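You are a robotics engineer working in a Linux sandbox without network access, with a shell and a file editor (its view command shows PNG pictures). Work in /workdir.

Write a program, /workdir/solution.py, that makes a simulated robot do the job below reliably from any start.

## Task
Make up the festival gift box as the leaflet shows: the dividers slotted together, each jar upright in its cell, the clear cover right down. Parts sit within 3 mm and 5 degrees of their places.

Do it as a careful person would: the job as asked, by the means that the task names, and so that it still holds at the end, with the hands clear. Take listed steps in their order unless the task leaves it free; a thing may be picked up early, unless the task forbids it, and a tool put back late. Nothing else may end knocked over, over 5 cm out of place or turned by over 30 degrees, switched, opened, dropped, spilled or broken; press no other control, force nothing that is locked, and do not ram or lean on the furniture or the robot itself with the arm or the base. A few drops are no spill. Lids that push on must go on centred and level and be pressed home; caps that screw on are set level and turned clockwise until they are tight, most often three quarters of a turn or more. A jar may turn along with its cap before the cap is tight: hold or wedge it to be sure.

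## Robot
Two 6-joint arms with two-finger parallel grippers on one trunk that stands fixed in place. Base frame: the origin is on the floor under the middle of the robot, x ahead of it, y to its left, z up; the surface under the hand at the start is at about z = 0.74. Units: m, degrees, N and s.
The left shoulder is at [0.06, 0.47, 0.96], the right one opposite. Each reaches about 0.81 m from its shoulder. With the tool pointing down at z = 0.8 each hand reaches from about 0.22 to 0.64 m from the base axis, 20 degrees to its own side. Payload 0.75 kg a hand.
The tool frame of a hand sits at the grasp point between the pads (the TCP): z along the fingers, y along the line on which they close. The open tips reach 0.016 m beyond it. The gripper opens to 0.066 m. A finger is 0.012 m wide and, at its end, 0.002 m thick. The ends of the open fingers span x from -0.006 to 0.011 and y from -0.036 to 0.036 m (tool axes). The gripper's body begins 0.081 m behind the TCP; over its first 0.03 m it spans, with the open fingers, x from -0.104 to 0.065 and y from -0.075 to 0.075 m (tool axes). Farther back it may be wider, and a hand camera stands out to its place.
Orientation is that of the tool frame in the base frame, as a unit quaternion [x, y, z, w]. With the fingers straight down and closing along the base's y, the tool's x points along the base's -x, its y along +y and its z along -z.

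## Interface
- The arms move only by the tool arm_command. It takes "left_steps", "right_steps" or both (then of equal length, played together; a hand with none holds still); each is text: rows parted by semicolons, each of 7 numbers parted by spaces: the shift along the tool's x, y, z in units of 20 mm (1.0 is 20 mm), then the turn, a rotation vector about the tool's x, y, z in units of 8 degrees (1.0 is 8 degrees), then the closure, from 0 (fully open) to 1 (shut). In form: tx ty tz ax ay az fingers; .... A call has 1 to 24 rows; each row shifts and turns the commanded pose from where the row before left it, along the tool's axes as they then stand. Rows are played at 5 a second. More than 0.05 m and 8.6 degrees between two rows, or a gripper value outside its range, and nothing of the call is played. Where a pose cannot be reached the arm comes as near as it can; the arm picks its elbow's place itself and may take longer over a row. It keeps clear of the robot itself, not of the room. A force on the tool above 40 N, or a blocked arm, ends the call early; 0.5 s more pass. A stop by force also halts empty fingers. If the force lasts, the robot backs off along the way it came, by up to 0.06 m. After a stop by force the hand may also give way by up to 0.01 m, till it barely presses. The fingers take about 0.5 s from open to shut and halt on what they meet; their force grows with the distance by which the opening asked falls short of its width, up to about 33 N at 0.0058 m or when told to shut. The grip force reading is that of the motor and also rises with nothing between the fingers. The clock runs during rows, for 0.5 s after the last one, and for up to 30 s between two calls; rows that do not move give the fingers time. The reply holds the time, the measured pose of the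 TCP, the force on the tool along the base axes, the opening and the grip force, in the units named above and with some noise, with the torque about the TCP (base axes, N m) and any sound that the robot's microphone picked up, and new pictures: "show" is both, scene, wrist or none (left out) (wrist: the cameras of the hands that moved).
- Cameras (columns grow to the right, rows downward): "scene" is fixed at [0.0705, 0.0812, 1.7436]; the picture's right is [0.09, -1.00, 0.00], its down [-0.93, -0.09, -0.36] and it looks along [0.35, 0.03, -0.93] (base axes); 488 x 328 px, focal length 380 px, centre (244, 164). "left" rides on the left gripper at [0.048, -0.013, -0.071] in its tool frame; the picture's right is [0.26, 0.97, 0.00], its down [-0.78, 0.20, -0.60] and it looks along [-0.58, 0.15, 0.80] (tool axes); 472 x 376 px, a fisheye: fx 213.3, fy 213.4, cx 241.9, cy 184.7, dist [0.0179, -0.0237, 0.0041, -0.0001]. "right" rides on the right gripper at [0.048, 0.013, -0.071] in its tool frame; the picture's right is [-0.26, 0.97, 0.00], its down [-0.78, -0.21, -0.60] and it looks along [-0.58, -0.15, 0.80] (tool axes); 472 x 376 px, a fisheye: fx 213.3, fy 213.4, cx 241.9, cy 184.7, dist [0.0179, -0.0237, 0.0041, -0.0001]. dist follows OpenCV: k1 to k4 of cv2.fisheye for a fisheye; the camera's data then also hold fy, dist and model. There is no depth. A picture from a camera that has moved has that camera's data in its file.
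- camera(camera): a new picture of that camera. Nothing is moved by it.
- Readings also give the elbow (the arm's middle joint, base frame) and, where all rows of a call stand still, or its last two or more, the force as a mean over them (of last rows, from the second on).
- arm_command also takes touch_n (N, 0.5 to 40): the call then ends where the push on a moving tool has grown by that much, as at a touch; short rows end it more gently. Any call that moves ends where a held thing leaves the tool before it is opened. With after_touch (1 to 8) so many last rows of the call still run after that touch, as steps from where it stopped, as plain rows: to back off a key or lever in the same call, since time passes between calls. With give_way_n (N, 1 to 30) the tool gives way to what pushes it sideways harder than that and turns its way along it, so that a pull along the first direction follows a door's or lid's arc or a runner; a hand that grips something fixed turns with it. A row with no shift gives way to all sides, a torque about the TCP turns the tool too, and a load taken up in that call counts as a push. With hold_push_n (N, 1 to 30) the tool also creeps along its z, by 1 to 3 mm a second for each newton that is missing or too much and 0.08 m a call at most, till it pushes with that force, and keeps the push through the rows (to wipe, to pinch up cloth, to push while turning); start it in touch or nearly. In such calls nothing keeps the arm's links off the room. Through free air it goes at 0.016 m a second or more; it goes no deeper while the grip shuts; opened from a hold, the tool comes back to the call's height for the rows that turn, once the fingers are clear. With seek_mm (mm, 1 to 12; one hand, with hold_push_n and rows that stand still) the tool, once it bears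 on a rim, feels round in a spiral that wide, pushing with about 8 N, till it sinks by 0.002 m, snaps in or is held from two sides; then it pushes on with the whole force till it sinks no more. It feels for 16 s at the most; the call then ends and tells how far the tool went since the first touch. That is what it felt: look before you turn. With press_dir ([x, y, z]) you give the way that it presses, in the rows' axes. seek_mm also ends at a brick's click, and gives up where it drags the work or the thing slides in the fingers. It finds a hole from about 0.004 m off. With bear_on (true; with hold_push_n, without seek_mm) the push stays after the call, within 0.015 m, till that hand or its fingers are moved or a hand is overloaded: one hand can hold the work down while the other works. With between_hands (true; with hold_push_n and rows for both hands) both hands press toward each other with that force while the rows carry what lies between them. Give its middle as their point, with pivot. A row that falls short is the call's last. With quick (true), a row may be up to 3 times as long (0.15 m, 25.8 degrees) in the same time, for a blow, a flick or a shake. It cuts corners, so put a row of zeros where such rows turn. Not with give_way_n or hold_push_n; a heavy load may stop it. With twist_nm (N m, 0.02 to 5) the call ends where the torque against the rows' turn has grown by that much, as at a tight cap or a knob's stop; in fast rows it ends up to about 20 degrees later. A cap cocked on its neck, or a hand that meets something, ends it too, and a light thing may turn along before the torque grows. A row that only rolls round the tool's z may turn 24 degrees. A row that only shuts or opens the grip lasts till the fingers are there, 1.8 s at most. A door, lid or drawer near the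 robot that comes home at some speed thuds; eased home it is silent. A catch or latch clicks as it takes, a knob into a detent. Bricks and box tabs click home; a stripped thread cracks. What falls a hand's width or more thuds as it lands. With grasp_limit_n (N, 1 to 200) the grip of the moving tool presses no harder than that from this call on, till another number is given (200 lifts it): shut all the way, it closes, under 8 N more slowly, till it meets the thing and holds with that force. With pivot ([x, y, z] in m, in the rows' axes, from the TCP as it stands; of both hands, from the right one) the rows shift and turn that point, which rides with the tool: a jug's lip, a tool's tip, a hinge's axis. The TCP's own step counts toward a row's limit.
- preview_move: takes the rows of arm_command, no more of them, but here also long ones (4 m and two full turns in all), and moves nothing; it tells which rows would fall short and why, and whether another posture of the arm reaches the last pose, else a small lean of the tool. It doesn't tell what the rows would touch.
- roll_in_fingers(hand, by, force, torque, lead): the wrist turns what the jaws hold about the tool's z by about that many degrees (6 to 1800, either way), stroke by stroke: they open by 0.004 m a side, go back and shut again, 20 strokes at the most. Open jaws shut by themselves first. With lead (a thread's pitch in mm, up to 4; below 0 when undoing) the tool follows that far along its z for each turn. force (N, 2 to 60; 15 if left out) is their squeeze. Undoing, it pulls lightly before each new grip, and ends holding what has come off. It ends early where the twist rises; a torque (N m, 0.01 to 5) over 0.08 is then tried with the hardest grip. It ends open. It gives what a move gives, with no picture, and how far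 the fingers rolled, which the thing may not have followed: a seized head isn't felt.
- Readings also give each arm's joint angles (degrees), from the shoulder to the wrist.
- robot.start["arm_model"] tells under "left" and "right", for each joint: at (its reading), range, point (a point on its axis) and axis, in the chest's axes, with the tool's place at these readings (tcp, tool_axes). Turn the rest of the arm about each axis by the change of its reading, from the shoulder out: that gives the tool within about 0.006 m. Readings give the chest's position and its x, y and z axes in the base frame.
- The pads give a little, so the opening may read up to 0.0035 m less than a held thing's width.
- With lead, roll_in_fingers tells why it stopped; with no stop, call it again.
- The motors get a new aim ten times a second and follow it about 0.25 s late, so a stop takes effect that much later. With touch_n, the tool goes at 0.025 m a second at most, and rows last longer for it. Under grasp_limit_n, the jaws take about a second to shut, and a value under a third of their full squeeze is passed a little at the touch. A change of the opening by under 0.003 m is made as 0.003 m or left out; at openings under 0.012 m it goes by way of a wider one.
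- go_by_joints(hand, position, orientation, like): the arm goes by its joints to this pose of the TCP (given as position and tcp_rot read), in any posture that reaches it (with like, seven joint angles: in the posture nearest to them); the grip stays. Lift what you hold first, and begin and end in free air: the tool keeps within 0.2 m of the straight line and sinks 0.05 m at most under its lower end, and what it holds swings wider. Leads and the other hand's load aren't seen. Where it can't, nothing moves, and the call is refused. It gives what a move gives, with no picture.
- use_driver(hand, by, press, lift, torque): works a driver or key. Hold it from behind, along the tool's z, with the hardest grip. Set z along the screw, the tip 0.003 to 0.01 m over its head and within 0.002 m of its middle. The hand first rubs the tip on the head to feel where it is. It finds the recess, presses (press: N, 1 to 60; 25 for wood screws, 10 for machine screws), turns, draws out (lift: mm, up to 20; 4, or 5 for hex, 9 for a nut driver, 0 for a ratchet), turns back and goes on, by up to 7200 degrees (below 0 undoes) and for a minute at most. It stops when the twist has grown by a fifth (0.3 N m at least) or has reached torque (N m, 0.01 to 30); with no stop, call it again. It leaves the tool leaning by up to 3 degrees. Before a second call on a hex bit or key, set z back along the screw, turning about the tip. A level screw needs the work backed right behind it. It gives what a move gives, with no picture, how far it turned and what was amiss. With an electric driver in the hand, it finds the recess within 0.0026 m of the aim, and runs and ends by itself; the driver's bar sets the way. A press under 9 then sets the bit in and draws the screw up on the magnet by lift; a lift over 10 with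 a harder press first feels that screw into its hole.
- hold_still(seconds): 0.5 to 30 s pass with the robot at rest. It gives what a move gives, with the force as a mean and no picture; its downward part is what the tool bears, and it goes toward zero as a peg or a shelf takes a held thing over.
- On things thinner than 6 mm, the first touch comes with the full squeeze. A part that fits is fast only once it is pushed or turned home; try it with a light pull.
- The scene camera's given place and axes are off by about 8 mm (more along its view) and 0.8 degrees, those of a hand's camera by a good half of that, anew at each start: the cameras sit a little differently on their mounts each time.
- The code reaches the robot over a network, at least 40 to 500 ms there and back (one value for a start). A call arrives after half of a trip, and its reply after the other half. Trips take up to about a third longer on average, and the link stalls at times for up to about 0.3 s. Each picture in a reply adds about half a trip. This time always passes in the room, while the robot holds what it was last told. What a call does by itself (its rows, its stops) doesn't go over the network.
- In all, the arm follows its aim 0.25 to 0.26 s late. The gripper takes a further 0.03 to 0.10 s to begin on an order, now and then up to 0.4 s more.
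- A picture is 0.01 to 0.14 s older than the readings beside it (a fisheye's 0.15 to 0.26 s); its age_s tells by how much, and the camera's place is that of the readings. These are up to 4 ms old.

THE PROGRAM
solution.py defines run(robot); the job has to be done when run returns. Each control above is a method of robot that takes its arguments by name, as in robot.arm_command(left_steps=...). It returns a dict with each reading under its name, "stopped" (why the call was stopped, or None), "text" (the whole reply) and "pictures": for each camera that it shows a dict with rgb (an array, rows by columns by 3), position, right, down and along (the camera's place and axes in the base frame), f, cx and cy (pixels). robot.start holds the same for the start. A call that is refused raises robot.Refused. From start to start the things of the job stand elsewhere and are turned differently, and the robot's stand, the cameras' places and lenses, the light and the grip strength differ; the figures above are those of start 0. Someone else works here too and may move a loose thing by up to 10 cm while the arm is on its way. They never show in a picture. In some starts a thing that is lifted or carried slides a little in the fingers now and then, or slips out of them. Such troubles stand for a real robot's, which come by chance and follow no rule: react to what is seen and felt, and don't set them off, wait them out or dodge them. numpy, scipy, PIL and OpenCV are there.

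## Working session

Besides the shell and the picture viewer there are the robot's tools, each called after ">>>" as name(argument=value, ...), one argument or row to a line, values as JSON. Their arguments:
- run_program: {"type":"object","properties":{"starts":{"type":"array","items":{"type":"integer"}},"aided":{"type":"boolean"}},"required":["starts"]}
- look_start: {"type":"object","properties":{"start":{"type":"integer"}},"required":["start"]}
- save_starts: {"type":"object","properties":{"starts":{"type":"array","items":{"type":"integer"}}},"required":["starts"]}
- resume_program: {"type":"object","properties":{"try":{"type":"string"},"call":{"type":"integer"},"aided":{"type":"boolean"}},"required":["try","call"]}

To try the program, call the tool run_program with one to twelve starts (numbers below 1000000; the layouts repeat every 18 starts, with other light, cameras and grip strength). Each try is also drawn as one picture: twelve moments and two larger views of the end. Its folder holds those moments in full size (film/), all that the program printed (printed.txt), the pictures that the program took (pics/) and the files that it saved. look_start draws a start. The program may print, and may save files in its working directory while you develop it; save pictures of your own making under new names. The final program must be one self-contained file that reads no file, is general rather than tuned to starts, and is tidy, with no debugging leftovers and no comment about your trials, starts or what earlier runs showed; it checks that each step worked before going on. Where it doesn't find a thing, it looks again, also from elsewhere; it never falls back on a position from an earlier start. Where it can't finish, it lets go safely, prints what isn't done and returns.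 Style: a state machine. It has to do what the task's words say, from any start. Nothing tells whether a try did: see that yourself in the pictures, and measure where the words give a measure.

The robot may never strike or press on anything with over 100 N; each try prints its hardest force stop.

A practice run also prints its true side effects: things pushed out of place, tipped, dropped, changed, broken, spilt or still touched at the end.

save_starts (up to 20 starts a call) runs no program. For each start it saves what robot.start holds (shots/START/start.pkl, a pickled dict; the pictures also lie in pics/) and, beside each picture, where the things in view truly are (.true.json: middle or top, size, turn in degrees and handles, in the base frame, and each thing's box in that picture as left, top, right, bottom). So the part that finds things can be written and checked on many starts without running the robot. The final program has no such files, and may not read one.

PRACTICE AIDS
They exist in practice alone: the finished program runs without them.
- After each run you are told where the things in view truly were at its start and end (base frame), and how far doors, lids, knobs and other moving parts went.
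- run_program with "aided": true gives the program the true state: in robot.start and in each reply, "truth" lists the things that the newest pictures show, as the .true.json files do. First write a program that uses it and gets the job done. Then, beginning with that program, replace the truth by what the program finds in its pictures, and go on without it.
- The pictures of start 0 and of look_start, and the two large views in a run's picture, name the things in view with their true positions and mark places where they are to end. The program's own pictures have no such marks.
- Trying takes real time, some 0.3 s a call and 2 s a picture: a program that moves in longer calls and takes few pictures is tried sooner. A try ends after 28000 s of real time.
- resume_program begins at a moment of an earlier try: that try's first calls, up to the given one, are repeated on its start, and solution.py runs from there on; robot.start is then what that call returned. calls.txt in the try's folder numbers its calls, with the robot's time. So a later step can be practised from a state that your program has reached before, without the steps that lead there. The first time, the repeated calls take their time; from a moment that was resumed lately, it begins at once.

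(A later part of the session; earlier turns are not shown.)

```bash
cd /workdir; sed -n 420,645p src/60_job.py
```

```text
    def release(self, opening):
        arm = self.load.arm
        arm.grip(opening)
        self.load = None
        self.scene.loosen("box", 1.5)
        arm.rise(45)
        arm.opening = OPEN
        return arm

    # ---- states

    def survey(self):
        for arm in self.arms:
            view = arm.view(self.start)
            self.scene.measure_fingers(view)
            self.see_all(view)
        self.search("the box and the board", lambda: len(self.scene.found) == 2)
        for arm, turns in ((self.right, (-30, 25)), (self.left, (40, -40))):
            if arm is self.right:
                self.see_all(self.look(arm, apply(self.scene.where("board"), [0.04, 0, 0.04]), 280, -15))
            elif self.jars:
                self.see_all(self.look(arm, np.mean([point for _, point in self.jars], 0), 260))
            for turn in turns:
                self.see_all(self.look(arm, self.scene.where("box")[:3, 3], 250, turn))
        self.search("the jars", lambda: len(self.jars) >= 8)
        (x, y), size, angle = cv2.minAreaRect(np.float32([point[:2] / MM for _, point in self.jars]))
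        self.tray = rectangle(flat(x * MM, y * MM, 0, angle * DEG), np.array(size) / 2 + TRAY_MARGIN)
        return self.pull_box

    def strain(self, box):
        """The largest lean that the hands need for a box in that place."""
        board = self.scene.where("board")
        leans = [self.divider_hand(board @ rack_place(k), box @ divider_seat(k))[0] for k in range(4)]
        leans.append(self.lean_for(self.right, [self.right.facing(box @ flat(0, 0, 0, 45 * DEG), 90 * DEG)], BOW, 50) * 0.7)
        corner = self.left.facing(box @ lid_seat(5), 90 * DEG)
        return max(*leans, self.lean_for(self.left, [corner], 0 * UP, 60))

    def work_place(self, box):
        """A free place on the table in which both hands reach the box well."""
        fixed = np.vstack([self.tray, rectangle(self.scene.where("board"), BOARD_HALF)])
        things = np.vstack([fixed] + [rectangle(pose(point), np.full(2, JAR_RADIUS)) for _, point in self.jars]
                           + ([] if self.cover is None else [rectangle(self.cover, COVER_HALF)]))
        places = []
        for yaw in np.arange(-12, 31, 6) * DEG:
            nearest = fixed[:, 0].min() + PLINTH * MM * (abs(np.cos(yaw)) + abs(np.sin(yaw)))
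            for x in nearest + np.array([0, 15, 30, 60]) * MM:
                places += [flat(x, y, TABLE_Z, yaw) for y in np.arange(-0.1, 0.25, 0.008)]
        places = [place for place in places if gap(place, things) > 12]
        places.sort(key=lambda t: self.strain(t) + (0.3 * apart(t, box) - 2 * min(gap(t, things), 30)) * MM)
        for place in places:
            if all(gap(between(box, place, share), things) > min(5, gap(box, things)) for share in (0.25, 0.5, 0.75)):
                return place
        return box

    def pull_box(self):
        """Draws the box by a wall to where the hands reach it well."""
        box = self.scene.where("box")
        goal = self.work_place(box)
        note("goal", xyy(goal), self.strain(goal) / DEG, self.strain(box) / DEG)
        options = []
        for side, step, arm in itertools.product(range(4), (0, -1, 1), self.arms):
            turn = flat(0, 0, 0, side * 90 * DEG)
            if tuple(apply(turn, [-1, step, 0])[:2].round()) not in [CELLS[k][1] for k in self.filled]:
                wall = inv(box) @ arm.facing(box @ turn @ flat(-WALL_MIDDLE * MM, step * PITCH * MM, RIM * MM, 90 * DEG))
                lean = self.lean_for(arm, [box @ wall, goal @ wall], 0 * UP, 50)
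                options.append((lean + (abs(step) + (side > 0)) * 20 * DEG, lean, arm, wall))
        if self.strain(box) < self.strain(goal) + 5 * DEG or self.pulls >= 5 or not options:
            return self.next_part
        self.pulls += 1
        _, lean, arm, wall = by_cost(options)[0]
        hold = grasp(wall[:3, 3], yaw_of(wall), lean, 15)
        self.pick(Load(arm, None, None, None, None), box, hold, lambda view, _: self.see_box(view), 30, 25, (5, 11))
        held, self.load = self.load.held, None
        arm.move(raised(goal @ inv(held), 1), step=10, free=False)
        arm.grip(30)
        self.scene.put("box", arm.tool() @ held, 10)
        arm.rise(40)
        arm.opening = OPEN
        if self.see_box(self.look(arm, self.scene.where("box")[:3, 3], 220)) is None:
            raise Trouble("the box is not where it was drawn")
        return self.pull_box

    def next_part(self):
        self.box = self.scene.where("box")
        if len(self.seated) < 4:
            return self.check_divider if self.unchecked else self.fetch_divider
        if self.unchecked or self.covered:
            return self.finish if self.covered else self.check_cover
        if self.filled and self.disturbed and not self.lost():
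            return self.inspect
        if self.astray() is not None:
            return self.centre_jar
        if len(self.filled) < len(CELLS):
            return self.find_jar if self.lost() else self.fetch_jar
        return self.fetch_cover if self.inspected else self.inspect

    def divider_load(self, source):
        """The next divider as a load, its place as the hand faces it, and the hand's pose on it."""
        number = len(self.seated)
        lean, arm, (place, seat) = self.divider_hand(source, self.box @ divider_seat(number))
        note("divider", arm.side, lean / DEG)
        load = Load(arm, self.model(divider_blocks(number < 2)), inv(self.box) @ seat,
                    spread(1.5, 0.3, 2, 0.5, 1.5, 0.3, about=DIVIDER_GRIP), self.seat_divider, number, self.other(arm))
        return load, place, grasp(DIVIDER_GRIP, 0, lean + 5 * DEG, 13)

    def fetch_divider(self):
        slots_up = len(self.seated) < 2
        rack = next((k for k, kind in self.racked.items() if kind in (None, slots_up)), None)
        if rack is None:
            self.racked = dict.fromkeys(range(4))
            raise Trouble("no divider of the right kind is in sight")
        self.racked[rack] = self.racked.pop(rack)  # If this one fails, the others come first.
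        board = self.scene.where("board")
        load, place, hold = self.divider_load(board @ rack_place(rack))
        on_board, load.rack = inv(board) @ place, rack

        def see(view, _):
            board = self.see_board(view)
            if board is not None and self.racked[rack] is None:
                gold, broken = top_edge(view, inv(camera_of(view)) @ board @ on_board)
                note("edge", gold, broken)
                if gold > 0.3:
                    self.racked[rack] = broken > 0.25
                else:
                    del self.racked[rack]
            return board @ on_board if board is not None and self.racked.get(rack) == slots_up else None

        self.pick(load, place, hold, see, 20, 200, (1, 4.5))
        del self.racked[rack]
        self.scene.loosen("board", 3)
        load.arm.rise(22, free=False)
        return self.seat_divider

    def dip(self, far):
        """Brings the near or the far lower corner of the divider into its groove; the far one weaves its way down."""
        def tilted(up, aside):
            if far:
                return by_corners((-1.3 + lead[0], 0, DEPTH - 7), (aside + lead[1], DEPTH + up))
            return by_corners((0.7 + lead[0], lead[1], DEPTH + up), (lead[1], DEPTH + 10 + up))

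        side, lead = 1, np.zeros(2)  # The aim leads against the drift that the last attempts showed.
        for attempt in range(6):
            if not far or attempt % 2 == 0:
                self.load.arm.reach(self.goal(tilted(3, 0)), within=0.8, step=6, free=not far)
            way = WEAVE if far else [(-5.5, 0)]
            offset = self.nudge(*(tilted(up, side * aside) for up, aside in way), step=2 if far else 5)
            along, aside, height = shifts(offset, DIVIDER_CORNERS)[int(far)]
            note("dip", int(far), along, aside, height)
            if along > 2.3:
                raise Trouble("the divider has slid out of its groove")
            if height < DEPTH - 3:
                return
            side, drift = np.sign(aside), np.array([max(0, along + (0.8 if far else -0.7)), aside])
            lead = np.clip(lead - 0.5 * drift + [0, self.random.uniform(-0.5, 0.5)], -1.5, 1.5)
        raise Trouble("the divider does not enter its groove")

    def seat_divider(self):
        """Dips one lower corner into its groove, then the other, and lowers the divider."""
        self.hover(by_corners((0, 0, DEPTH + 35), (0, DEPTH + 35)), 5)
        self.hover(by_corners((0.7, 0, DEPTH + 8), (0, DEPTH + 14)), 1.5)
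        self.dip(far=False)
        self.dip(far=True)
        for height in (HEIGHT / 2 + 3, HEIGHT / 2 - 6, 0.5):
            along, aside, _ = self.offset()[:3, 3] / MM
            along, aside = along - np.clip(along + 0.5, -0.4, 1.5), aside - np.clip(aside / 2, -0.5, 0.5)
            highest = shifts(self.nudge(pose(np.array([along, aside, height]) * MM)), DIVIDER_CORNERS)[:, 2].max()
            if highest > DEPTH - 1:
                raise Trouble("the divider rests on the rim")
            if highest > height + 6:
                break  # It binds in the hand; between open fingers it slides down its grooves.
        self.unchecked = self.load
        self.release(14)
        return self.check_divider

    def see_divider(self, view, load):
        """The offset from its seat of a divider in the box, which is right down or caught on the slots or the rim."""
        if self.see_box(view) is None:
            return None
        heights = ((0, 0), (HEIGHT / 2, HEIGHT / 2), (5, DEPTH), (DEPTH, 5), (DEPTH, DEPTH))
        guesses = [self.box @ load.seat @ by_corners((0, 0, near), (0, far)) for near, far in heights]
        model = Screened(load.model, self.box_solid(), inv(camera_of(view)) @ self.box)
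        place = self.see_best(view, model, guesses, spread(1, 0.35, 3, 0.4, 2, 0.25), 0.27)
        return None if place is None else inv(self.box @ load.seat) @ place

    def check_divider(self):
        """Takes the divider up again unless it is seen to be right down."""
        load = self.unchecked
        self.post(load.watcher)
        for turn in (None, 0, 25, -25):
            view = load.watcher.view() if turn is None else self.look(load.watcher, self.box[:3, 3], 230, turn, 30)
            offset = self.see_divider(view, load)
            note("placed", None if offset is None else shifts(offset, DIVIDER_CORNERS).ravel())
            if offset is not None and shifts(offset, DIVIDER_CORNERS)[:, 2].max() < 4:
                self.seated.append(load.number)
                self.unchecked = None
                return self.next_part
            if offset is not None and turn is not None:
                break
        else:
            raise Trouble("the divider is not seen in the box")
        self.post(load.watcher)
        load, place, hold = self.divider_load(self.box @ load.seat @ offset)
        in_box = inv(self.box) @ place
        self.pick(load, place, hold, lambda view, _: None if self.see_box(view) is None else self.box @ in_box,
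                  20, 200, (1, 4.5))
        raise Trouble("the divider was not right down")

    def jar_load(self, number, point, turns):
        """The jar for that cell as a load, its place as the hand faces it, and the hand's pose on it."""
        others = np.array([top for _, top in self.standing()] + [(9, 9, 9)])
        others = others[np.linalg.norm(others - point, axis=1) > JAR_RADIUS * MM]
        options = []
        for arm in self.arms:
            seat = arm.facing(self.box @ lid_seat(number), 90 * DEG)
            for yaw in turns(arm, seat):
                place = flat(*point, yaw)
                fingers = apply(place, np.array([(0, 36, 0), (0, -36, 0)]) * MM)
                room = np.linalg.norm((others[:, None] - fingers)[..., :2], axis=-1).min() / MM - JAR_RADIUS
                lean = self.lean_for(arm, [place, seat], 0 * UP, 60)
                cost = lean + 0.05 * abs(wrap(yaw - yaw_of(seat))) + max(0, 14 - room) * 3 * DEG
                options.append((cost, lean, arm, place, seat))
        _, lean, arm, place, seat = by_cost(options)[0]
        load = Load(arm, Lid(CELLS[number][0]), inv(self.box) @ seat, spread(2, 0.6, 2, 0.6, 2, 0.1), self.seat_jar,
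                    number)
        return load, place, grasp(0 * UP, 0, lean, 18)
```

```bash
cd /workdir; cat src/40_arm.py src/50_scene.py
```

```text
# ---------------------------------------------------------------- the arms

OPEN = 66.0
REACH, WRIST, MOST_LEAN = 0.580, 0.2, 42 * DEG
ROW = np.repeat([20 * MM, 8 * DEG], 3)
JOINTS = [0, 1, 3, 4, 5, 6]
MASSES = np.array([0.8, 0.9, 0.9])
DEAD_BAND = np.array([0.17, 1.15, 0.48, 0.14, 0.19, 0.28]) * DEG


class Trouble(Exception):
    """A step did not work."""

    weight = 1


class Missing(Trouble):
    """A search of the whole table was in vain."""

    weight = 4


class Arm:
    """One arm: its kinematics, its readings, and moves that make up for the joints' friction.

    `errors` (joint offsets, sag under load, camera mount) turn read poses into true ones; the Scene learns them."""

    ERROR_SIGMAS = np.r_[np.array([1.0, 1.0, 1.0, 2.5, 2.5, 2.5]) * DEG, np.array([0.1, 0.1, 0.3]) * DEG,
                         np.array([4, 4, 7]) * MM, np.full(3, 0.5 * DEG)]

    def __init__(self, robot, side):
        self.robot, self.side = robot, side
        start, model = robot.start, robot.start["arm_model"][side]
        chest = pose(start["chest position"], np.array(start["chest axes"]).T)
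        self.zero = np.radians(model["at"])[JOINTS]
        self.limits = np.radians(model["range"])[JOINTS]
        self.points = apply(chest, np.array(model["point"])[JOINTS])
        self.axes = unit(np.array(model["axis"])[JOINTS] @ chest[:3, :3].T)
        self.tip = chest @ pose(model["tcp"], Rotation.from_matrix(np.array(model["tool_axes"]).T).as_matrix())
        self.shoulder = self.points[1]
        self.errors = np.zeros(len(self.ERROR_SIGMAS))
        self.white = None
        view = View(start["pictures"][side])
        self.mount = inv(self.read_pose(start)) @ view.read_pose
        self.take(start)
        self.command, self.opening = self.read_pose(start), OPEN
        # Per joint: where the dead band of (command - angle) is centred, its half width, and their covariance.
        self.band = np.c_[np.zeros(6), DEAD_BAND]
        self.band_cov = np.array([np.diag([0.4 * DEG, 0.3 * width]) ** 2 for width in DEAD_BAND])

    # ---- kinematics

    def chain(self, q):
        """The tool's pose, its Jacobian and the joints' gravity torques."""
        turn, shift, axes, points = np.eye(3), np.zeros(3), [], []
        for axis, point, angle in zip(self.axes, self.points, q - self.zero):
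            axes.append(turn @ axis)
            points.append(turn @ point + shift)
            turn = turn @ rot(axis * angle)
            shift = points[-1] - turn @ point
        tool, axes, points = pose(shift, turn) @ self.tip, np.array(axes), np.array(points)
        centres = (points[[1, 2, 4]] + [points[2], points[4], tool[:3, 3]]) / 2
        levers = centres[None] - points[:, None]
        moments = (axes[:, 1, None] * levers[..., 0] - axes[:, 0, None] * levers[..., 1]) * 9.81 * MASSES
        torques = (moments * (np.arange(6)[:, None] < [2, 4, 6])).sum(1)
        return tool, np.vstack([np.cross(axes, tool[:3, 3] - points).T, axes.T]), torques

    def solve(self, target, q):
        scale = np.repeat([1, 0.2], 3)
        for _ in range(40):
            tool, jacobian, _ = self.chain(q)
            error = np.r_[target[:3, 3] - tool[:3, 3], rotvec(target[:3, :3] @ tool[:3, :3].T)] * scale
            if np.linalg.norm(error) < 1e-6:
                return q
            jacobian = jacobian * scale[:, None]
            step = np.linalg.solve(jacobian.T @ jacobian + 1e-6 * np.eye(6), jacobian.T @ error)
            q = q + step * min(1, 0.3 / np.abs(step).max())
        raise Trouble(f"the {self.side} arm cannot reach there")

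    def bend(self, q, errors):
        """True less read joint angles."""
        bend = errors[:6].copy()
        bend[[1, 2, 4]] += errors[6:9] * self.chain(q)[2][[1, 2, 4]]
        return bend

    def tool(self, q=None, errors=None):
        q, errors = self.q if q is None else q, self.errors if errors is None else errors
        return self.chain(q + self.bend(q, errors))[0]

    def lens(self, errors=None):
        """The camera's pose in the tool's frame."""
        return self.mount @ to_pose((self.errors if errors is None else errors)[9:])

    def joints_for(self, target, q):
        """The readings at which the tool is truly at the target."""
        true = self.solve(target, q + self.bend(q, self.errors))
        q = true - self.bend(true, self.errors)
        if ((q < self.limits[:, 0]) | (q > self.limits[:, 1])).any():
            raise Trouble(f"the {self.side} arm's joints cannot go there")
        return q

    def stretch(self, target):
        return np.linalg.norm(apply(target, [0, 0, -WRIST]) - self.shoulder)

    def azimuth(self, position):
        return np.arctan2(position[1] - self.shoulder[1], position[0] - self.shoulder[0])

    def lean_for(self, position, heading):
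        """The least lean with which the hand reaches the position; beyond MOST_LEAN if none does."""
        leans, offset = np.arange(0, MOST_LEAN, DEG), position - self.shoulder
        ahead = offset[0] * np.cos(heading) + offset[1] * np.sin(heading)
        stretches = np.sqrt(offset @ offset + WRIST ** 2 + 2 * WRIST * (np.cos(leans) * offset[2] - np.sin(leans) * ahead))
        if stretches.min() > REACH:
            return MOST_LEAN + (stretches.min() - REACH) / WRIST
        return leans[np.argmax(stretches <= REACH)]

    def facing(self, place, period=np.pi):
        """The place, turned by a multiple of the period so that its x points away from the shoulder."""
        off = yaw_of(place) - self.azimuth(place[:3, 3])
        return place @ flat(0, 0, 0, wrap(off, period) - off)

    # ---- readings

    def read_pose(self, reply):
        return pose(reply[self.side + "_position"], Rotation.from_quat(reply[self.side + "_tcp_rot"]).as_matrix())

    def take(self, reply):
        self.q = self.solve(self.read_pose(reply), np.radians(reply[self.side + "_joint angles"])[JOINTS])
        self.width = reply[self.side + "_gripper_width"] / MM
        self.support = reply[self.side + "_ft_force"][2]
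        self.stopped = reply.get("stopped") or next((key for key in reply if "out of reach" in key), None)

    def view(self, reply=None):
        """A new picture from the hand's camera, or the one in the reply."""
        reply = reply or self.robot.camera(camera=self.side)
        view = View(reply["pictures"][self.side], self.white)
        view.arm, view.q, view.opening = self, self.solve(view.read_pose @ inv(self.mount), self.q), self.width
        self.white = view.white
        return view

    # ---- moves

    def slack(self, q, direction):
        """What the command must lead the joints by to move them in these directions (-1 to 1)."""
        extra = np.array([0, 0.16 * DEG * (self.chain(q)[2][1] - 8), 0, 0, 0, 0])
        return self.band[:, 0] - extra + direction * np.maximum(self.band[:, 1] + extra, 0)

    def learn(self, direction, shortfall):
        """A Kalman step for each joint's dead band."""
        for j in np.nonzero(np.abs(direction) > 0.99)[0]:
            h = np.array([1.0, direction[j]])
            gain = self.band_cov[j] @ h / (h @ self.band_cov[j] @ h + (0.12 * DEG) ** 2)
            self.band[j] += gain * np.clip(shortfall[j], -2 * DEG, 2 * DEG)
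            self.band_cov[j] -= np.outer(gain, h @ self.band_cov[j])

    def steps(self, rows):
        text = "; ".join(" ".join(f"{value:.5f}" for value in (*row, 1 - self.opening / OPEN)) for row in rows)
        return {self.side + "_steps": text}

    def play(self, commands, **options):
        """Sends joint commands as rows."""
        rows, command = [], self.command
        for q in commands:
            aim, parts = self.chain(q)[0], 2
            while parts > 1:
                row = to_six(inv(command) @ aim) / ROW
                parts = 1 + int(max(np.linalg.norm(row[:3]) / 2.4, np.linalg.norm(row[3:])))
                rows.append(row / parts)
                command = command @ to_pose(row / parts * ROW)
        for first in range(0, len(rows), 24):
            part = np.round(rows[first:first + 24], 5)
            reply = self.robot.arm_command(**self.steps(part), **options)
            self.take(reply)
            for row in part:
                self.command = self.command @ to_pose(row * ROW)
            if self.stopped:
                self.command = self.read_pose(reply)
                self.band_cov[:, 0, 0] += DEAD_BAND ** 2
                raise Trouble(f"the {self.side} arm was stopped: {self.stopped}")

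    def path(self, targets, step=30.0):
        """Joint readings on straight lines through true poses, at most `step` mm apart, and the ways they move."""
        path, directions, start = [self.q], [], self.tool()
        for target in targets:
            shift, turn = target[:3, 3] - start[:3, 3], rotvec(start[:3, :3].T @ target[:3, :3])
            count = int(np.ceil(1.5 * max(np.linalg.norm(shift) / (step * MM),
                                          np.linalg.norm(turn) / (min(step / 4, 6.5) * DEG), 0.1)))
            shares = np.linspace(0, 1, count + 1)
            shares = shares * shares * (3 - 2 * shares)
            for share, part in zip(shares[1:], np.diff(shares)):
                path.append(self.joints_for(pose(start[:3, 3] + shift * share, start[:3, :3] @ rot(turn * share)),
                                            path[-1]))
                directions.append(np.clip((path[-1] - path[-2]) / part / (0.07 * DEG), -1, 1))
            start = target
        return np.array(path), directions

    def has_way(self, targets):
        """Whether the arm gets through these poses, and a little lower, with its wrist bent and clear of the robot."""
        try:
            path = self.path(targets + [raised(targets[-1], -12)])[0]
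        except Trouble:
            return False
        if np.abs(path[:, 4]).min() < 15 * DEG:
            return False
        aims = [self.command] + [self.chain(q + self.slack(q, 0))[0] for q in path[::-4][::-1]]
        rows = [to_six(inv(a) @ b) / ROW for a, b in zip(aims, aims[1:])]
        return "fall short" not in self.robot.preview_move(**self.steps(rows))["text"]

    def move(self, *targets, step=30.0, free=True):
        """Straight through true poses. In free air the arm learns its friction."""
        path, directions = self.path(targets, step)
        commands = [q + self.slack(q, direction) for q, direction in zip(path, [0.8 * directions[0]] + directions)]
        self.band_cov[:, 0, 0] += (0.03 * DEG) ** 2 + (0.008 * np.abs(np.diff(path, axis=0)).sum()) ** 2 / 4
        self.band_cov[:, 1, 1] += (0.02 * DEAD_BAND) ** 2
        self.play(commands + [commands[-1]] * 2 + [path[-1] + self.slack(path[-1], 0)])
        blocked = free and self.support > 11 and self.tool()[2, 3] > targets[-1][2, 3] + 2 * MM
        if blocked or self.miss(targets[-1]) > 25:
            self.grip(self.opening)
            raise Trouble(f"the {self.side} arm falls short")
        if free:
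            self.learn(directions[-1], path[-1] - self.q)

    def miss(self, target):
        """How far (mm) the tool, or what lies within a hand's width of it, is off the target; height counts less."""
        tool = self.tool()
        shift, turn = tool[:3, 3] - target[:3, 3], rotvec(tool[:3, :3] @ target[:3, :3].T)
        return np.linalg.norm(np.r_[shift * [1, 1, 0.3], 0.06 * turn]) / MM

    def reach(self, *targets, within=1.0, step=30.0, free=True):
        self.move(*targets, step=step, free=free)
        for _ in range(4 if free else 2):
            if self.miss(targets[-1]) < within:
                break
            self.move(targets[-1], step=10, free=free)

    def within_reach(self, target):
        """The pose, drawn towards the shoulder if the arm is too short for it."""
        inward = unit((self.shoulder - target[:3, 3]) * [1, 1, 0])
        return pose(inward * max(0, self.stretch(target) - REACH - 12 * MM)) @ target

    def rise(self, height, free=True):
        self.move(self.within_reach(raised(self.tool(), height)), step=14, free=free)

    def unwind(self):
        """Rolls the hand back if it is near the end of its range."""
        if abs(self.q[5]) > 100 * DEG:
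            self.move(*(self.tool(self.q * [1, 1, 1, 1, 1, share]) for share in (0.6, 0.2)))

    def grip(self, opening, **options):
        self.opening = opening
        self.play([self.q + self.slack(self.q, 0)] * 4, **options)


# ---------------------------------------------------------------- what is known of the scene

def camera_of(view, errors=None):
    return view.arm.tool(view.q, errors) @ view.arm.lens(errors)


def reaches_for(view, guess, covariance, size):
    """Shrinking search widths (pixels) for a model of that size (mm) with that uncertainty."""
    sigmas = np.sqrt(np.diag(covariance))
    doubt = (sigmas[:3].max() + 0.5 * size * MM * sigmas[3:].max()) * view.focal[0] / np.linalg.norm(guess[:3, 3])
    return [reach for reach in (30, 24, 18, 12, 8, 5) if reach < 2.5 * doubt] + [4, 3, 2, 2]


class Scene:
    """One Kalman filter for the errors of both arms and the level poses of the landmarks."""

    SLOP = spread(0.6, 0.6, 0.6, 0.2, 0.2, 0.2)

    def __init__(self, arms, landmarks):
        count = len(Arm.ERROR_SIGMAS)
        self.slots = {arm: np.arange(count) + k * count for k, arm in enumerate(arms)}
        self.slots.update({name: np.arange(3) + len(arms) * count + 3 * k for k, name in enumerate(landmarks)})
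        self.state = np.zeros(len(arms) * count + 3 * len(landmarks))
        self.cov = np.diag(np.r_[np.tile(Arm.ERROR_SIGMAS, len(arms)), np.ones(3 * len(landmarks))] ** 2)
        self.found = set()

    def where(self, name, state=None):
        x, y, yaw = (self.state if state is None else state)[self.slots[name]]
        return flat(x, y, TABLE_Z, yaw)

    def put(self, name, place, doubt=15.0):
        """Starts a landmark anew, within about that many mm."""
        slot = self.slots[name]
        self.state[slot] = place[0, 3], place[1, 3], yaw_of(place)
        self.cov[slot], self.cov[:, slot] = 0, 0
        self.found.add(name)
        self.loosen(name, doubt)

    def loosen(self, name, doubt):
        """The landmark may have been nudged by about that many mm."""
        slot = self.slots[name]
        self.cov[slot, slot] += (doubt * MM * np.array([1, 1, 5])) ** 2

    def slopes(self, predict, slots, state):
        back, out = inv(predict(state)), np.zeros((6, len(state)))
        for k in slots:
            out[:, k] = to_six(back @ predict(state + 1e-6 * (np.arange(len(state)) == k))) / 1e-6
        return out

    def absorb(self, arm, predict, slots, fit):
        noise = np.linalg.inv(fit.info + 1e-3 * np.eye(6)) + self.SLOP
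        state = self.state
        for _ in range(2):
            h = self.slopes(predict, slots, state)
            gain = self.cov @ h.T @ np.linalg.inv(h @ self.cov @ h.T + noise)
            state = self.state + gain @ (to_six(inv(predict(state)) @ fit.pose) + h @ (state - self.state))
        self.state, self.cov = state, self.cov - gain @ h @ self.cov
        self.cov = (self.cov + self.cov.T) / 2
        self.cov[self.slots[arm], self.slots[arm]] += (0.015 * Arm.ERROR_SIGMAS) ** 2 * (np.arange(15) < 6)
        for each in self.slots:
            if isinstance(each, Arm):
                each.errors = self.state[self.slots[each]]

    def fit(self, view, model, predict, slots, size, tries):
        """Fits the model where it is predicted."""
        h = self.slopes(predict, slots, self.state)
        guess, covariance = predict(self.state), h @ self.cov @ h.T + 4 * self.SLOP
        reaches = reaches_for(view, guess, covariance, size)
        fit = best_fit(view, model, guess, covariance, reaches, tries if len(reaches) > 5 else 1)
        note("measure", view, fit)
        return fit

    def measure_fingers(self, view):
        slot = self.slots[view.arm]

        def predict(state):
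            return inv(view.arm.lens(state[slot]))

        fit = self.fit(view, Fingers(view.opening), predict, slot[9:], 30, 3)
        if fit.share > 0.6:
            self.absorb(view.arm, predict, slot[9:], fit)

    def sight(self, view, name, model, finder, least):
        """The landmark's pose in the camera's frame, or None. It is searched for if it fits badly where it was."""
        slots = np.r_[self.slots[view.arm], self.slots[name]]

        def predict(state):
            return inv(camera_of(view, state[self.slots[view.arm]])) @ self.where(name, state)

        def sound(fit, share):
            return fit is not None and fit.share > share and fit.support > 50 and fit.surprise < 40

        fit = self.fit(view, model, predict, slots, 100, 4) if name in self.found else None
        before = self.where(name) if fit else None
        for place in [] if sound(fit, 0.55) else [finder(view, camera_of(view), before), before]:
            if place is None or (place is before and sound(fit, least)):
                continue
            kept = self.state.copy(), self.cov.copy(), set(self.found)
            self.put(name, place, 5 if place is before else 15)
            other = self.fit(view, model, predict, slots, 100, 4)
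            if sound(other, least + 0.1) and (not sound(fit, least) or other.support > 1.2 * fit.support):
                fit = other
            else:
                self.state, self.cov, self.found = kept
        if not sound(fit, least):
            return None
        self.absorb(view.arm, predict, slots, fit)
        return fit.pose
```

```bash
cd /workdir; cat src/10_geometry.py src/25_plan.py src/30_things.py; cat build.py dbg.py test_drop.py test_ddrop.py
```

```text
import itertools

import cv2
import numpy as np
from scipy.ndimage import binary_fill_holes
from scipy.spatial.transform import Rotation

MM = 1e-3
DEG = np.pi / 180
TABLE_Z = 0.74
UP = np.array([0.0, 0.0, 1.0])


# ---------------------------------------------------------------- poses

def rot(vector):
    return cv2.Rodrigues(np.asarray(vector, float))[0]


def rotvec(matrix):
    return Rotation.from_matrix(matrix).as_rotvec()


def pose(position=(0, 0, 0), rotation=None):
    out = np.eye(4)
    out[:3, 3] = position
    if rotation is not None:
        out[:3, :3] = rotation
    return out


def flat(x, y, z=0.0, yaw=0.0):
    """A level pose."""
    return pose((x, y, z), rot(UP * yaw))


def raised(t, height):
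    return pose(UP * height * MM) @ t


def inv(t):
    return pose(-t[:3, :3].T @ t[:3, 3], t[:3, :3].T)


def apply(t, points):
    return np.asarray(points, float) @ t[:3, :3].T + t[:3, 3]


def to_pose(six):
    return pose(six[:3], rot(six[3:]))


def to_six(t):
    return np.r_[t[:3, 3], rotvec(t[:3, :3])]


def yaw_of(t):
    return np.arctan2(t[1, 0], t[0, 0])


def wrap(angle, period=2 * np.pi):
    return (angle + period / 2) % period - period / 2


def unit(v):
    return v / (np.linalg.norm(v, axis=-1, keepdims=True) + 1e-12)


def ramp(x, zero, one):
    return np.clip((x - zero) / (one - zero), 0, 1)


def hand_down(heading=0.0, lean=0.0):
    """Fingers down with the camera looking towards heading; lean brings the wrist to the camera's side."""
    return rot(UP * heading) @ np.diag([-1.0, 1.0, -1.0]) @ rot([0, -lean, 0])


# ---------------------------------------------------------------- searching the table from above

CELL = 2.5 * MM
PLAN_X, PLAN_Y = np.arange(0.15, 0.78, CELL), np.arange(-0.56, 0.60, CELL)


def plan(view, camera, image, height):
    """The image as it lies on the level plane that many mm over the table, and where that plane is seen."""
    x, y = np.meshgrid(PLAN_X, PLAN_Y, indexing="ij")
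    pixels = view.pixels(apply(inv(camera), np.stack([x, y, np.full_like(x, TABLE_Z + height * MM)], -1)))
    seen = view.sample(view.open, pixels)
    return view.sample(image, pixels) * seen, seen


def footprint(view, camera, image, heights):
    """1 where the image is set at all of these heights, -1 where it is clear at any, 0 where unseen."""
    plans = [plan(view, camera, image, height) for height in heights]
    return np.min([value for value, _ in plans], 0) - np.max([seen - value for value, seen in plans], 0)


def search(evidence, shape, size, yaws):
    """Score (1 at best) and level pose at which shape(x, y), in mm and within size, suits the evidence best."""
    axis = np.arange(-int(size * MM / CELL), int(size * MM / CELL) + 1) * CELL / MM
    x, y = np.meshgrid(axis, axis, indexing="ij")
    best = (-9.0, None)
    for yaw in yaws:
        c, s = np.cos(yaw), np.sin(yaw)
        kernel = shape(c * x + s * y, c * y - s * x).astype(np.float32)
        kernel /= 2 * np.where(kernel > 0, kernel[kernel > 0].sum(), -kernel[kernel < 0].sum())
        _, score, _, (j, i) = cv2.minMaxLoc(cv2.filter2D(evidence, -1, kernel, borderType=cv2.BORDER_CONSTANT))
        if score > best[0]:
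            best = (score, flat(PLAN_X[i], PLAN_Y[j], TABLE_Z, yaw))
    return best


# ---------------------------------------------------------------- the things (mm)

PLINTH, PLINTH_TOP = 94.0, 4.0
WALL_IN, GROOVE_END, WALL_OUT, RIM, FLOOR = 78.4, 82.3, 85.7, 35.0, 5.0
GROOVE_AT, GROOVE_WIDTH = 26.62, 4.1


def quarter_turns(blocks):
    out = []
    for k in range(4):
        turn = rot(UP * k * 90 * DEG).round()
        out += [(turn @ low, turn @ high, paint) for low, high, paint in blocks]
    return out


def box_blocks():
    a, b = GROOVE_AT - GROOVE_WIDTH / 2, GROOVE_AT + GROOVE_WIDTH / 2
    side = [((GROOVE_END, -WALL_OUT, PLINTH_TOP), (WALL_OUT, WALL_OUT, RIM), "red")]
    side += [((WALL_IN, y0, FLOOR), (GROOVE_END, y1, RIM - 0.3), "red")
             for y0, y1 in ((-GROOVE_END, -b), (-a, a), (b, WALL_IN))]
    return quarter_turns(side) + [((-PLINTH, -PLINTH, 0), (PLINTH, PLINTH, PLINTH_TOP), "red"),
                                  ((-GROOVE_END, -GROOVE_END, 1), (GROOVE_END, GROOVE_END, FLOOR), "red")]


def search_box(view, camera, before=None):
    """The box's rough pose, turned by quarters to be nearest to the one before."""
    def shape(x, y):
        r = np.maximum(np.abs(x), np.abs(y))
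        return 1.0 * ((r > 74) & (r < 88)) - 1.0 * ((r > 93) & (r < 108))

    score, place = search(footprint(view, camera, view.mask("red"), (2, RIM)), shape, 150, np.arange(-45, 45, 3) * DEG)
    if score < 0.3:
        return None
    yaw = 0.0 if before is None else yaw_of(before)
    return flat(*place[:3, 3], yaw + wrap(yaw_of(place) - yaw, 90 * DEG))


class Fingers:
    """The outlines of the two fingertips in the tool's frame."""

    OUTLINE = np.array([(14.7, 12.6, -13.6), (8.4, 0.3, 16.4), (-1.4, -0.1, 15.5), (-11.6, 2.6, -14.5)])

    def __init__(self, opening):
        points, tangents = [], []
        for side in (1, -1):
            corners = (self.OUTLINE + [0, opening / 2, 0]) * [1, side, 1] * MM
            for a, b, count in zip(corners, corners[1:], (14, 6, 14)):
                points += list(np.linspace(a, b, count + 2)[1:-1])
                tangents += [unit(b - a) * side] * count
        self.points, self.tangents = np.array(points), np.array(tangents)

    def match(self, view, t, reach):
        def suits(sides):
            before, behind = sides(view.open)
            return ramp(behind - before, 0.2, 0.7)

        at, normals = view.across(apply(t, self.points), self.tangents @ t[:3, :3].T)
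        matches = Matches(view, self.points, at, normals, find_steps(view, at, normals, reach, suits, clear=False))
        matches.expected = len(at)
        return matches


LENGTH, THICKNESS, HEIGHT, SLOT_WIDTH = 163.0, 3.0, 28.0, 4.6
BOARD_HALF, BOARD_TOP, RAIL_TOP = np.array([170.0, 100.0]), 10.0, 19.0
RACK = (-150.0, -115.0, -80.0, -45.0)


def divider_blocks(slots_up):
    """A divider lies along its x; its origin is the middle of its lower edge."""
    a, b, t = GROOVE_AT - SLOT_WIDTH / 2, GROOVE_AT + SLOT_WIDTH / 2, THICKNESS / 2
    whole, cut = ((0, HEIGHT / 2), (HEIGHT / 2, HEIGHT))[::1 if slots_up else -1]
    spans = [(-LENGTH / 2, LENGTH / 2, whole), (-LENGTH / 2, -b, cut), (-a, a, cut), (b, LENGTH / 2, cut)]
    return [((x0, -t, z0), (x1, t, z1), "card") for x0, x1, (z0, z1) in spans]


def top_edge(view, t):
    """For the divider with this pose in the camera's frame: how much of its top edge looks gold,
    and how clearly both slots break that edge (each 0 to 1)."""
    along, aside = np.meshgrid(np.arange(-10, 10.1, 0.5), np.arange(-2, 2.1, 0.5))
    beside, golds, breaks = np.abs(along[0]) > 5, [], []
    for middle in (-GROOVE_AT, GROOVE_AT):
        pixels = view.pixels(apply(t, np.stack([along + middle, aside, 0 * along + HEIGHT], -1) * MM))
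        gold, light = view.sample(view.mask("gold"), pixels), view.sample(view.value, pixels)
        row = (gold * light)[:, beside].mean(1).argmax()
        trend = np.polyval(np.polyfit(along[0, beside], light[row, beside], 1), along[0])
        golds.append(gold[row, beside].mean())
        breaks.append(np.abs(light[row] / np.maximum(trend, 0.01) - 1)[~beside].max())
    return np.mean(golds), min(breaks)


def board_blocks(racked):
    """The board with the dividers that stand in those places of its rack."""
    blocks = [((*-BOARD_HALF, 0), (*BOARD_HALF, BOARD_TOP), "wood")]
    for k in racked:
        blocks.append(((RACK[k] - THICKNESS / 2, -LENGTH / 2, RAIL_TOP),
                       (RACK[k] + THICKNESS / 2, LENGTH / 2, BOARD_TOP + HEIGHT), "gold"))
    return blocks


def search_board(view, camera, before=None):
    def shape(x, y):
        r = np.maximum(np.abs(x) - BOARD_HALF[0], np.abs(y) - BOARD_HALF[1])
        return 1.0 * ((r > -30) & (r < -2)) - 1.0 * ((r > 4) & (r < 24))

    evidence = footprint(view, camera, np.maximum(view.mask("wood"), view.mask("gold")), (2, BOARD_TOP))
    score, place = search(evidence, shape, 230, np.arange(-44, 45, 2) * DEG)
    return place if score > 0.3 else None


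JAR_RADIUS, JAR_HEIGHT, LID_HEIGHT, RING_RADIUS = 22.0, 52.0, 14.0, 18.3
TRAY_FLOOR, TRAY_RIM, TRAY_MARGIN = 4.0, 12.0, 42.0
CIRCLE = np.array([rot(UP * k * 7.5 * DEG)[:, 0] for k in range(48)])


class Lid:
    """A jar's lid with its white ring; the origin is the middle of its top."""

    def __init__(self, paint):
        self.paint = paint

    def match(self, view, t, reach):
        def suits(sides):
            inside, outside = sides(view.mask(self.paint))
            return ramp(inside - outside, 0.2, 0.7)

        eye, tangents = inv(t)[:3, 3], np.cross(UP, CIRCLE) @ t[:3, :3].T
        near = CIRCLE @ eye > JAR_RADIUS * MM
        points = (CIRCLE * JAR_RADIUS - UP * np.where(near, LID_HEIGHT, 0.5)[:, None]) * MM
        at, normals = view.across(apply(t, points), tangents)
        matches = Matches(view, points, at, normals, find_steps(view, at, normals, reach, suits), 0.3)
        if reach <= 5:
            points = CIRCLE * RING_RADIUS * MM
            at, normals = view.across(apply(t, points), tangents)
            half_width = np.clip(1.1 * MM * view.focal[0] / np.linalg.norm(eye), 1.5, 3.5)
            found = find_lines(view, view.paleness, at, normals, reach, half_width, 0.02)
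            matches += Matches(view, points, at, normals, found)
        return matches


class Packed:
    """The box together with the lids (paint, place in the box) of the jars that stand in it."""

    def __init__(self, box, lids):
        self.box, self.lids = box, lids

    def match(self, view, t, reach):
        matches = self.box.match(view, t, reach)
        for paint, point in self.lids:
            lid = Lid(paint).match(view, t @ pose(point), reach)
            lid.points, lid.weights = lid.points + point, 0.3 * lid.weights
            matches += lid
        return matches


def search_lids(view, camera, height):
    """Paints and rough places of the lids whose tops are about that many mm over the table."""
    axis = np.arange(-13, 14) * CELL / MM
    radius = np.hypot(*np.meshgrid(axis, axis))
    inside, around = 1.0 * (radius < 19), 1.0 * ((radius > 26) & (radius < 31))
    kernel = (inside / inside.sum() - 0.5 * around / around.sum()).astype(np.float32) / 1.5
    lids = []
    for paint in ("pink", "orange", "blue"):
        mask = cv2.morphologyEx(view.mask(paint), cv2.MORPH_CLOSE, disc(2))
        scores = cv2.filter2D(footprint(view, camera, mask, (height - 9, height)), -1, kernel)
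        for _ in range(6):
            _, score, _, (j, i) = cv2.minMaxLoc(scores)
            if score < 0.45:
                break
            lids.append((score, paint, np.array([PLAN_X[i], PLAN_Y[j], TABLE_Z + height * MM])))
            cv2.circle(scores, (j, i), 15, 0, -1)
    return [lid[1:] for lid in sorted(lids, key=lambda lid: -lid[0])]


def jar_blocks(paint):
    """A standing jar, roughly round; the origin is the middle of its top."""
    return [((-a, -b, low), (a, b, high), colour) for a, b in ((22, 8), (8, 22), (17, 17))
            for low, high, colour in ((-JAR_HEIGHT, -LID_HEIGHT, "card"), (-LID_HEIGHT, 0, paint))]


COVER_HALF, COVER_TOP, RIBBON_HALF, BOW_TOP = 89.5, 57.4, 5.3, 79.0


class Cover:
    """The clear cover's gold edges and ribbons; the origin is the middle of its lower rim."""

    def __init__(self):
        h, top, r = COVER_HALF, COVER_TOP, RIBBON_HALF
        self.wires = self.samples([((h, -h, top), (h, h, top), 32)])
        self.ribbons = self.samples([((24, -r, top), (h, -r, top), 12), ((h, r, top), (24, r, top), 12)])

    @staticmethod
    def samples(segments):
        points, tangents = [], []
        for k in range(4):
            for a, b, count in segments:
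                a, b = np.array([a, b]) @ rot(UP * k * 90 * DEG).T * MM
                points += list(np.linspace(a, b, count + 2)[1:-1])
                tangents += [unit(b - a)] * count
        return np.array(points), np.array(tangents)

    def match(self, view, t, reach):
        def suits(sides):
            inside, outside = sides(view.mask("gold"))
            return ramp(inside - outside, 0.2, 0.7)

        points, tangents = self.ribbons
        at, normals = view.across(apply(t, points), tangents @ t[:3, :3].T)
        matches = Matches(view, points, at, normals, find_steps(view, at, normals, reach, suits))
        points, tangents = self.wires
        at, normals = view.across(apply(t, points), tangents @ t[:3, :3].T)
        half_width = np.clip(1.6 * MM * view.focal[0] / np.linalg.norm(t[:3, 3]), 2, 3.5)
        found = find_lines(view, view.yellowness, at, normals, reach, half_width, 0.05)
        return matches + Matches(view, points, at, normals, found)


def cover_blocks():
    return [((-COVER_HALF, -COVER_HALF, 0), (COVER_HALF, COVER_HALF, COVER_TOP), "card"),
            ((-25, -25, COVER_TOP), (25, 25, BOW_TOP), "card")]


def search_cover(view, camera, height):
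    """The rough pose of the cover whose rim is about that many mm over the table."""
    def shape(x, y):
        across, along = np.minimum(np.abs(x), np.abs(y)), np.maximum(np.abs(x), np.abs(y))
        return (along < 85) * (1.0 * ((across < 5) | (np.hypot(x, y) < 12)) - 1.0 * ((across > 11) & (along > 30)
                                                                                    & (across < 24)))

    evidence = footprint(view, camera, view.mask("gold"), (height + COVER_TOP,))
    score, place = search(evidence, shape, 100, np.arange(-45, 45, 3) * DEG)
    return pose(UP * height * MM) @ place if score > 0.25 else None
import glob,sys
def source(): return ''.join(open(f).read() for f in sorted(glob.glob('/workdir/src/*.py')))
if __name__=='__main__':
    s=source(); open('/workdir/lib.py','w').write(s)
    if len(sys.argv)>1:
        for f in sys.argv[1:]:
            if f!='final': s+='\n\n'+open(f).read()
        open('/workdir/solution.py','w').write(s)


import pickle, time, traceback
np.set_printoptions(suppress=True, precision=2, linewidth=200)
LOG = open('log.txt', 'w'); REC = []; CALLS = [0, 0.0]; LAST = {}
def xyy(t): return np.r_[t[:3,3]/MM,yaw_of(t)/DEG].round(1)
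def note(kind, *a):
    if len(a) == 2 and isinstance(a[0], View):
        v, f = a
        REC.append(dict(kind=kind, call=v.call, side=v.arm.side, meta=v.meta, white=v.white, q=v.q, errors=v.arm.errors.copy(), camera=camera_of(v), lens=v.arm.lens(),
                        opening=v.opening, pose=f.pose, guess=f.pose @ inv(to_pose(f.six)), share=f.share, info=f.info, points=f.matches.points, errs=f.errors, model=f.model, truth=v.truth))
        a = ('%s %s sh %.2f sup %.0f sur %.1f' % (v.arm.side[0], f.model, f.share, f.support, f.surprise), f.six / np.repeat([MM, DEG], 3), xyy(camera_of(v) @ f.pose))
        if kind == 'see' and f.model.startswith('Lid') and np.linalg.norm(f.pose[:3, 3]) > 0.16: return
    print(CALLS[0], '%.0f' % CALLS[1], kind, *[round(x, 2) if isinstance(x, float) else x for x in a], file=LOG, flush=True)
class Spy:
    def __init__(s, robot): s.r = robot; s.start = robot.start; s.Refused = robot.Refused; LAST['d'] = robot.start
    def __getattr__(s, name):
        def call(**kw):
            d = getattr(s.r, name)(**kw); CALLS[0] += 1; CALLS[1] = d.get('t', CALLS[1]); LAST['d'] = d
            if 'left_position' in d: LAST['r'] = d
            if d.get('stopped'): note('STOP', d['stopped'], d['text'][:300].replace('\n', ' | '))
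            elif any('out of reach' in k for k in d): note('SHORT', [x for x in d['text'].split('\n') if 'out of reach' in x])
            elif name == 'arm_command' and not d['text'].startswith('t:'): note('TEXT', d['text'].split('\nt:')[0][:300])
            return d
        return call
_view, _move, _run, _fit = Arm.view, Arm.move, run, Fit.__init__
def fit_init(s, view, model, *a, **k):
    _fit(s, view, model, *a, **k); model = model.model if isinstance(model, Screened) else model; s.model = type(model).__name__ + (':' + model.paints[0] if isinstance(model, Solid) else ':' + getattr(model, 'paint', ''))
def view(s, reply=None):
    v = _view(s, reply); d = reply or LAST['d']; v.call = 0 if reply else CALLS[0]; v.truth = d.get('truth')
    v.meta = {k: x for k, x in d['pictures'][s.side].items() if k != 'rgb'}
    return v
def move(s, *t, **k):
    a = s.tool(); want = s.joints_for(t[-1], s.q) if np.linalg.norm(t[-1][:3,3]-a[:3,3]) < 0.1 else None; _move(s, *t, **k); b = s.tool(); MOVES[-1].update(want=want, free=k.get('free', True))
    note('move', s.side[0], '' if k.get('free', True) else 'C', '%.0f' % (np.linalg.norm(t[-1][:3,3]-a[:3,3])/MM), xyy(b)[:3], 'err', (b[:3,3]-t[-1][:3,3])/MM, rotvec(b[:3,:3]@t[-1][:3,:3].T)/DEG, 'F', LAST['r'][s.side+'_ft_force'])
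MOVES = []; _play = Arm.play
def play(s, commands, **k):
    m = dict(side=s.side, call=CALLS[0] + 1, q0=s.q.copy(), commands=np.array(commands), band=s.band.copy(), opening=s.opening, width=s.width); MOVES.append(m)
    try: _play(s, commands, **k)
    finally: m.update(q1=s.q.copy(), F=LAST['r'][s.side + '_ft_force'], M=LAST['r'][s.side + '_moment'], t=CALLS[1], stopped=s.stopped, cmd=s.command.copy())
Arm.view, Arm.move, Fit.__init__, Arm.play = view, move, fit_init, play
def run(robot):
    t0 = time.time()
    try:
        _run(Spy(robot))
    except Exception:
        note('CRASH', traceback.format_exc()); print(traceback.format_exc()[-600:])
    print('real %.0f cpu %.0f' % (time.time() - t0, time.process_time()))
    pickle.dump(REC, open('rec.pkl', 'wb')); pickle.dump(MOVES, open('moves.pkl', 'wb'))
DONE = set()
_seat = Job.seat_jar
def seat_jar(s):
    n = s.load.number
    if n in (1, 3, 5, 7) and n not in DONE:
        DONE.add(n); arm = s.load.arm
        rng = np.random.RandomState(int(abs(s.start['left_ft_force'][0] * 1000 + s.box[0, 3] * 1e5)) + n)
        kind = rng.choice(['box', 'box', 'tray', 'path'])
        here = arm.tool()[:3, 3]
        p = {'box': s.box[:3, 3] + np.r_[rng.uniform(-0.06, 0.06, 2), 0], 'tray': here + np.r_[rng.uniform(-0.04, 0.04, 2), 0],
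             'path': here + rng.uniform(0.2, 0.8) * (s.box[:3, 3] - here)}[kind]
        p[2] = TRAVEL_Z
        s.travel(arm, arm.within_reach(pose(p, arm.tool()[:3, :3])))
        if kind != 'box' or rng.rand() < 0.3:
            for k in range(20):
                ax = rng.uniform(0, 2 * np.pi); t = pose(arm.tool()[:3, 3], rot(np.array([np.cos(ax), np.sin(ax), 0]) * 38 * DEG) @ arm.tool()[:3, :3])
                if arm.stretch(t) < REACH and t[2, 2] < -0.65 and arm.has_way([t]): arm.move(t); break
        arm.grip(60); note('TESTDROP', kind, p / MM); s.arms[0].robot.hold_still(seconds=1.5); raise Trouble('test drop ' + kind)
    return _seat(s)
Job.seat_jar = seat_jar
_seatd = Job.seat_divider
def seat_divider(s):
    load = s.load; arm = load.arm; n = load.number
    rng = np.random.RandomState(int(abs(s.start['left_ft_force'][0] * 1000 + s.box[0, 3] * 1e5)) + n)
    stops = s.route(arm, s.goal(by_corners((0, 0, DEPTH + 35), (0, DEPTH + 35))))
    share = rng.choice([0, 0, 0.15, 0.3])
    t = stops[0].copy(); t[:3, 3] += share * (stops[1][:3, 3] - t[:3, 3]); t[2, 3] -= rng.uniform(0, 0.02)
    arm.move(t); arm.grip(12); s.load = None; arm.opening = OPEN; p = beneath(arm.tool() @ load.held)
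    for turn, lean in ((45, 25), (-45, 25), (0, 6)):
        v = s.look(arm, p, 250, turn, lean); s.see_box(v); s.see_board(v); s.see_cover(v)
    b = [t for t in v.truth if 'board' in t['name']]
    note('DDROP', n, share, xyy(s.scene.where('board')), [(t['centre'], t['yaw'], t['tilt']) for t in v.truth if 'card' in t['name']])
    s.seated.append(n)
    return s.fetch_divider if n < 3 else None
Job.seat_divider = seat_divider
Job.contents = lambda s: []
Job.undone = lambda s: []
```

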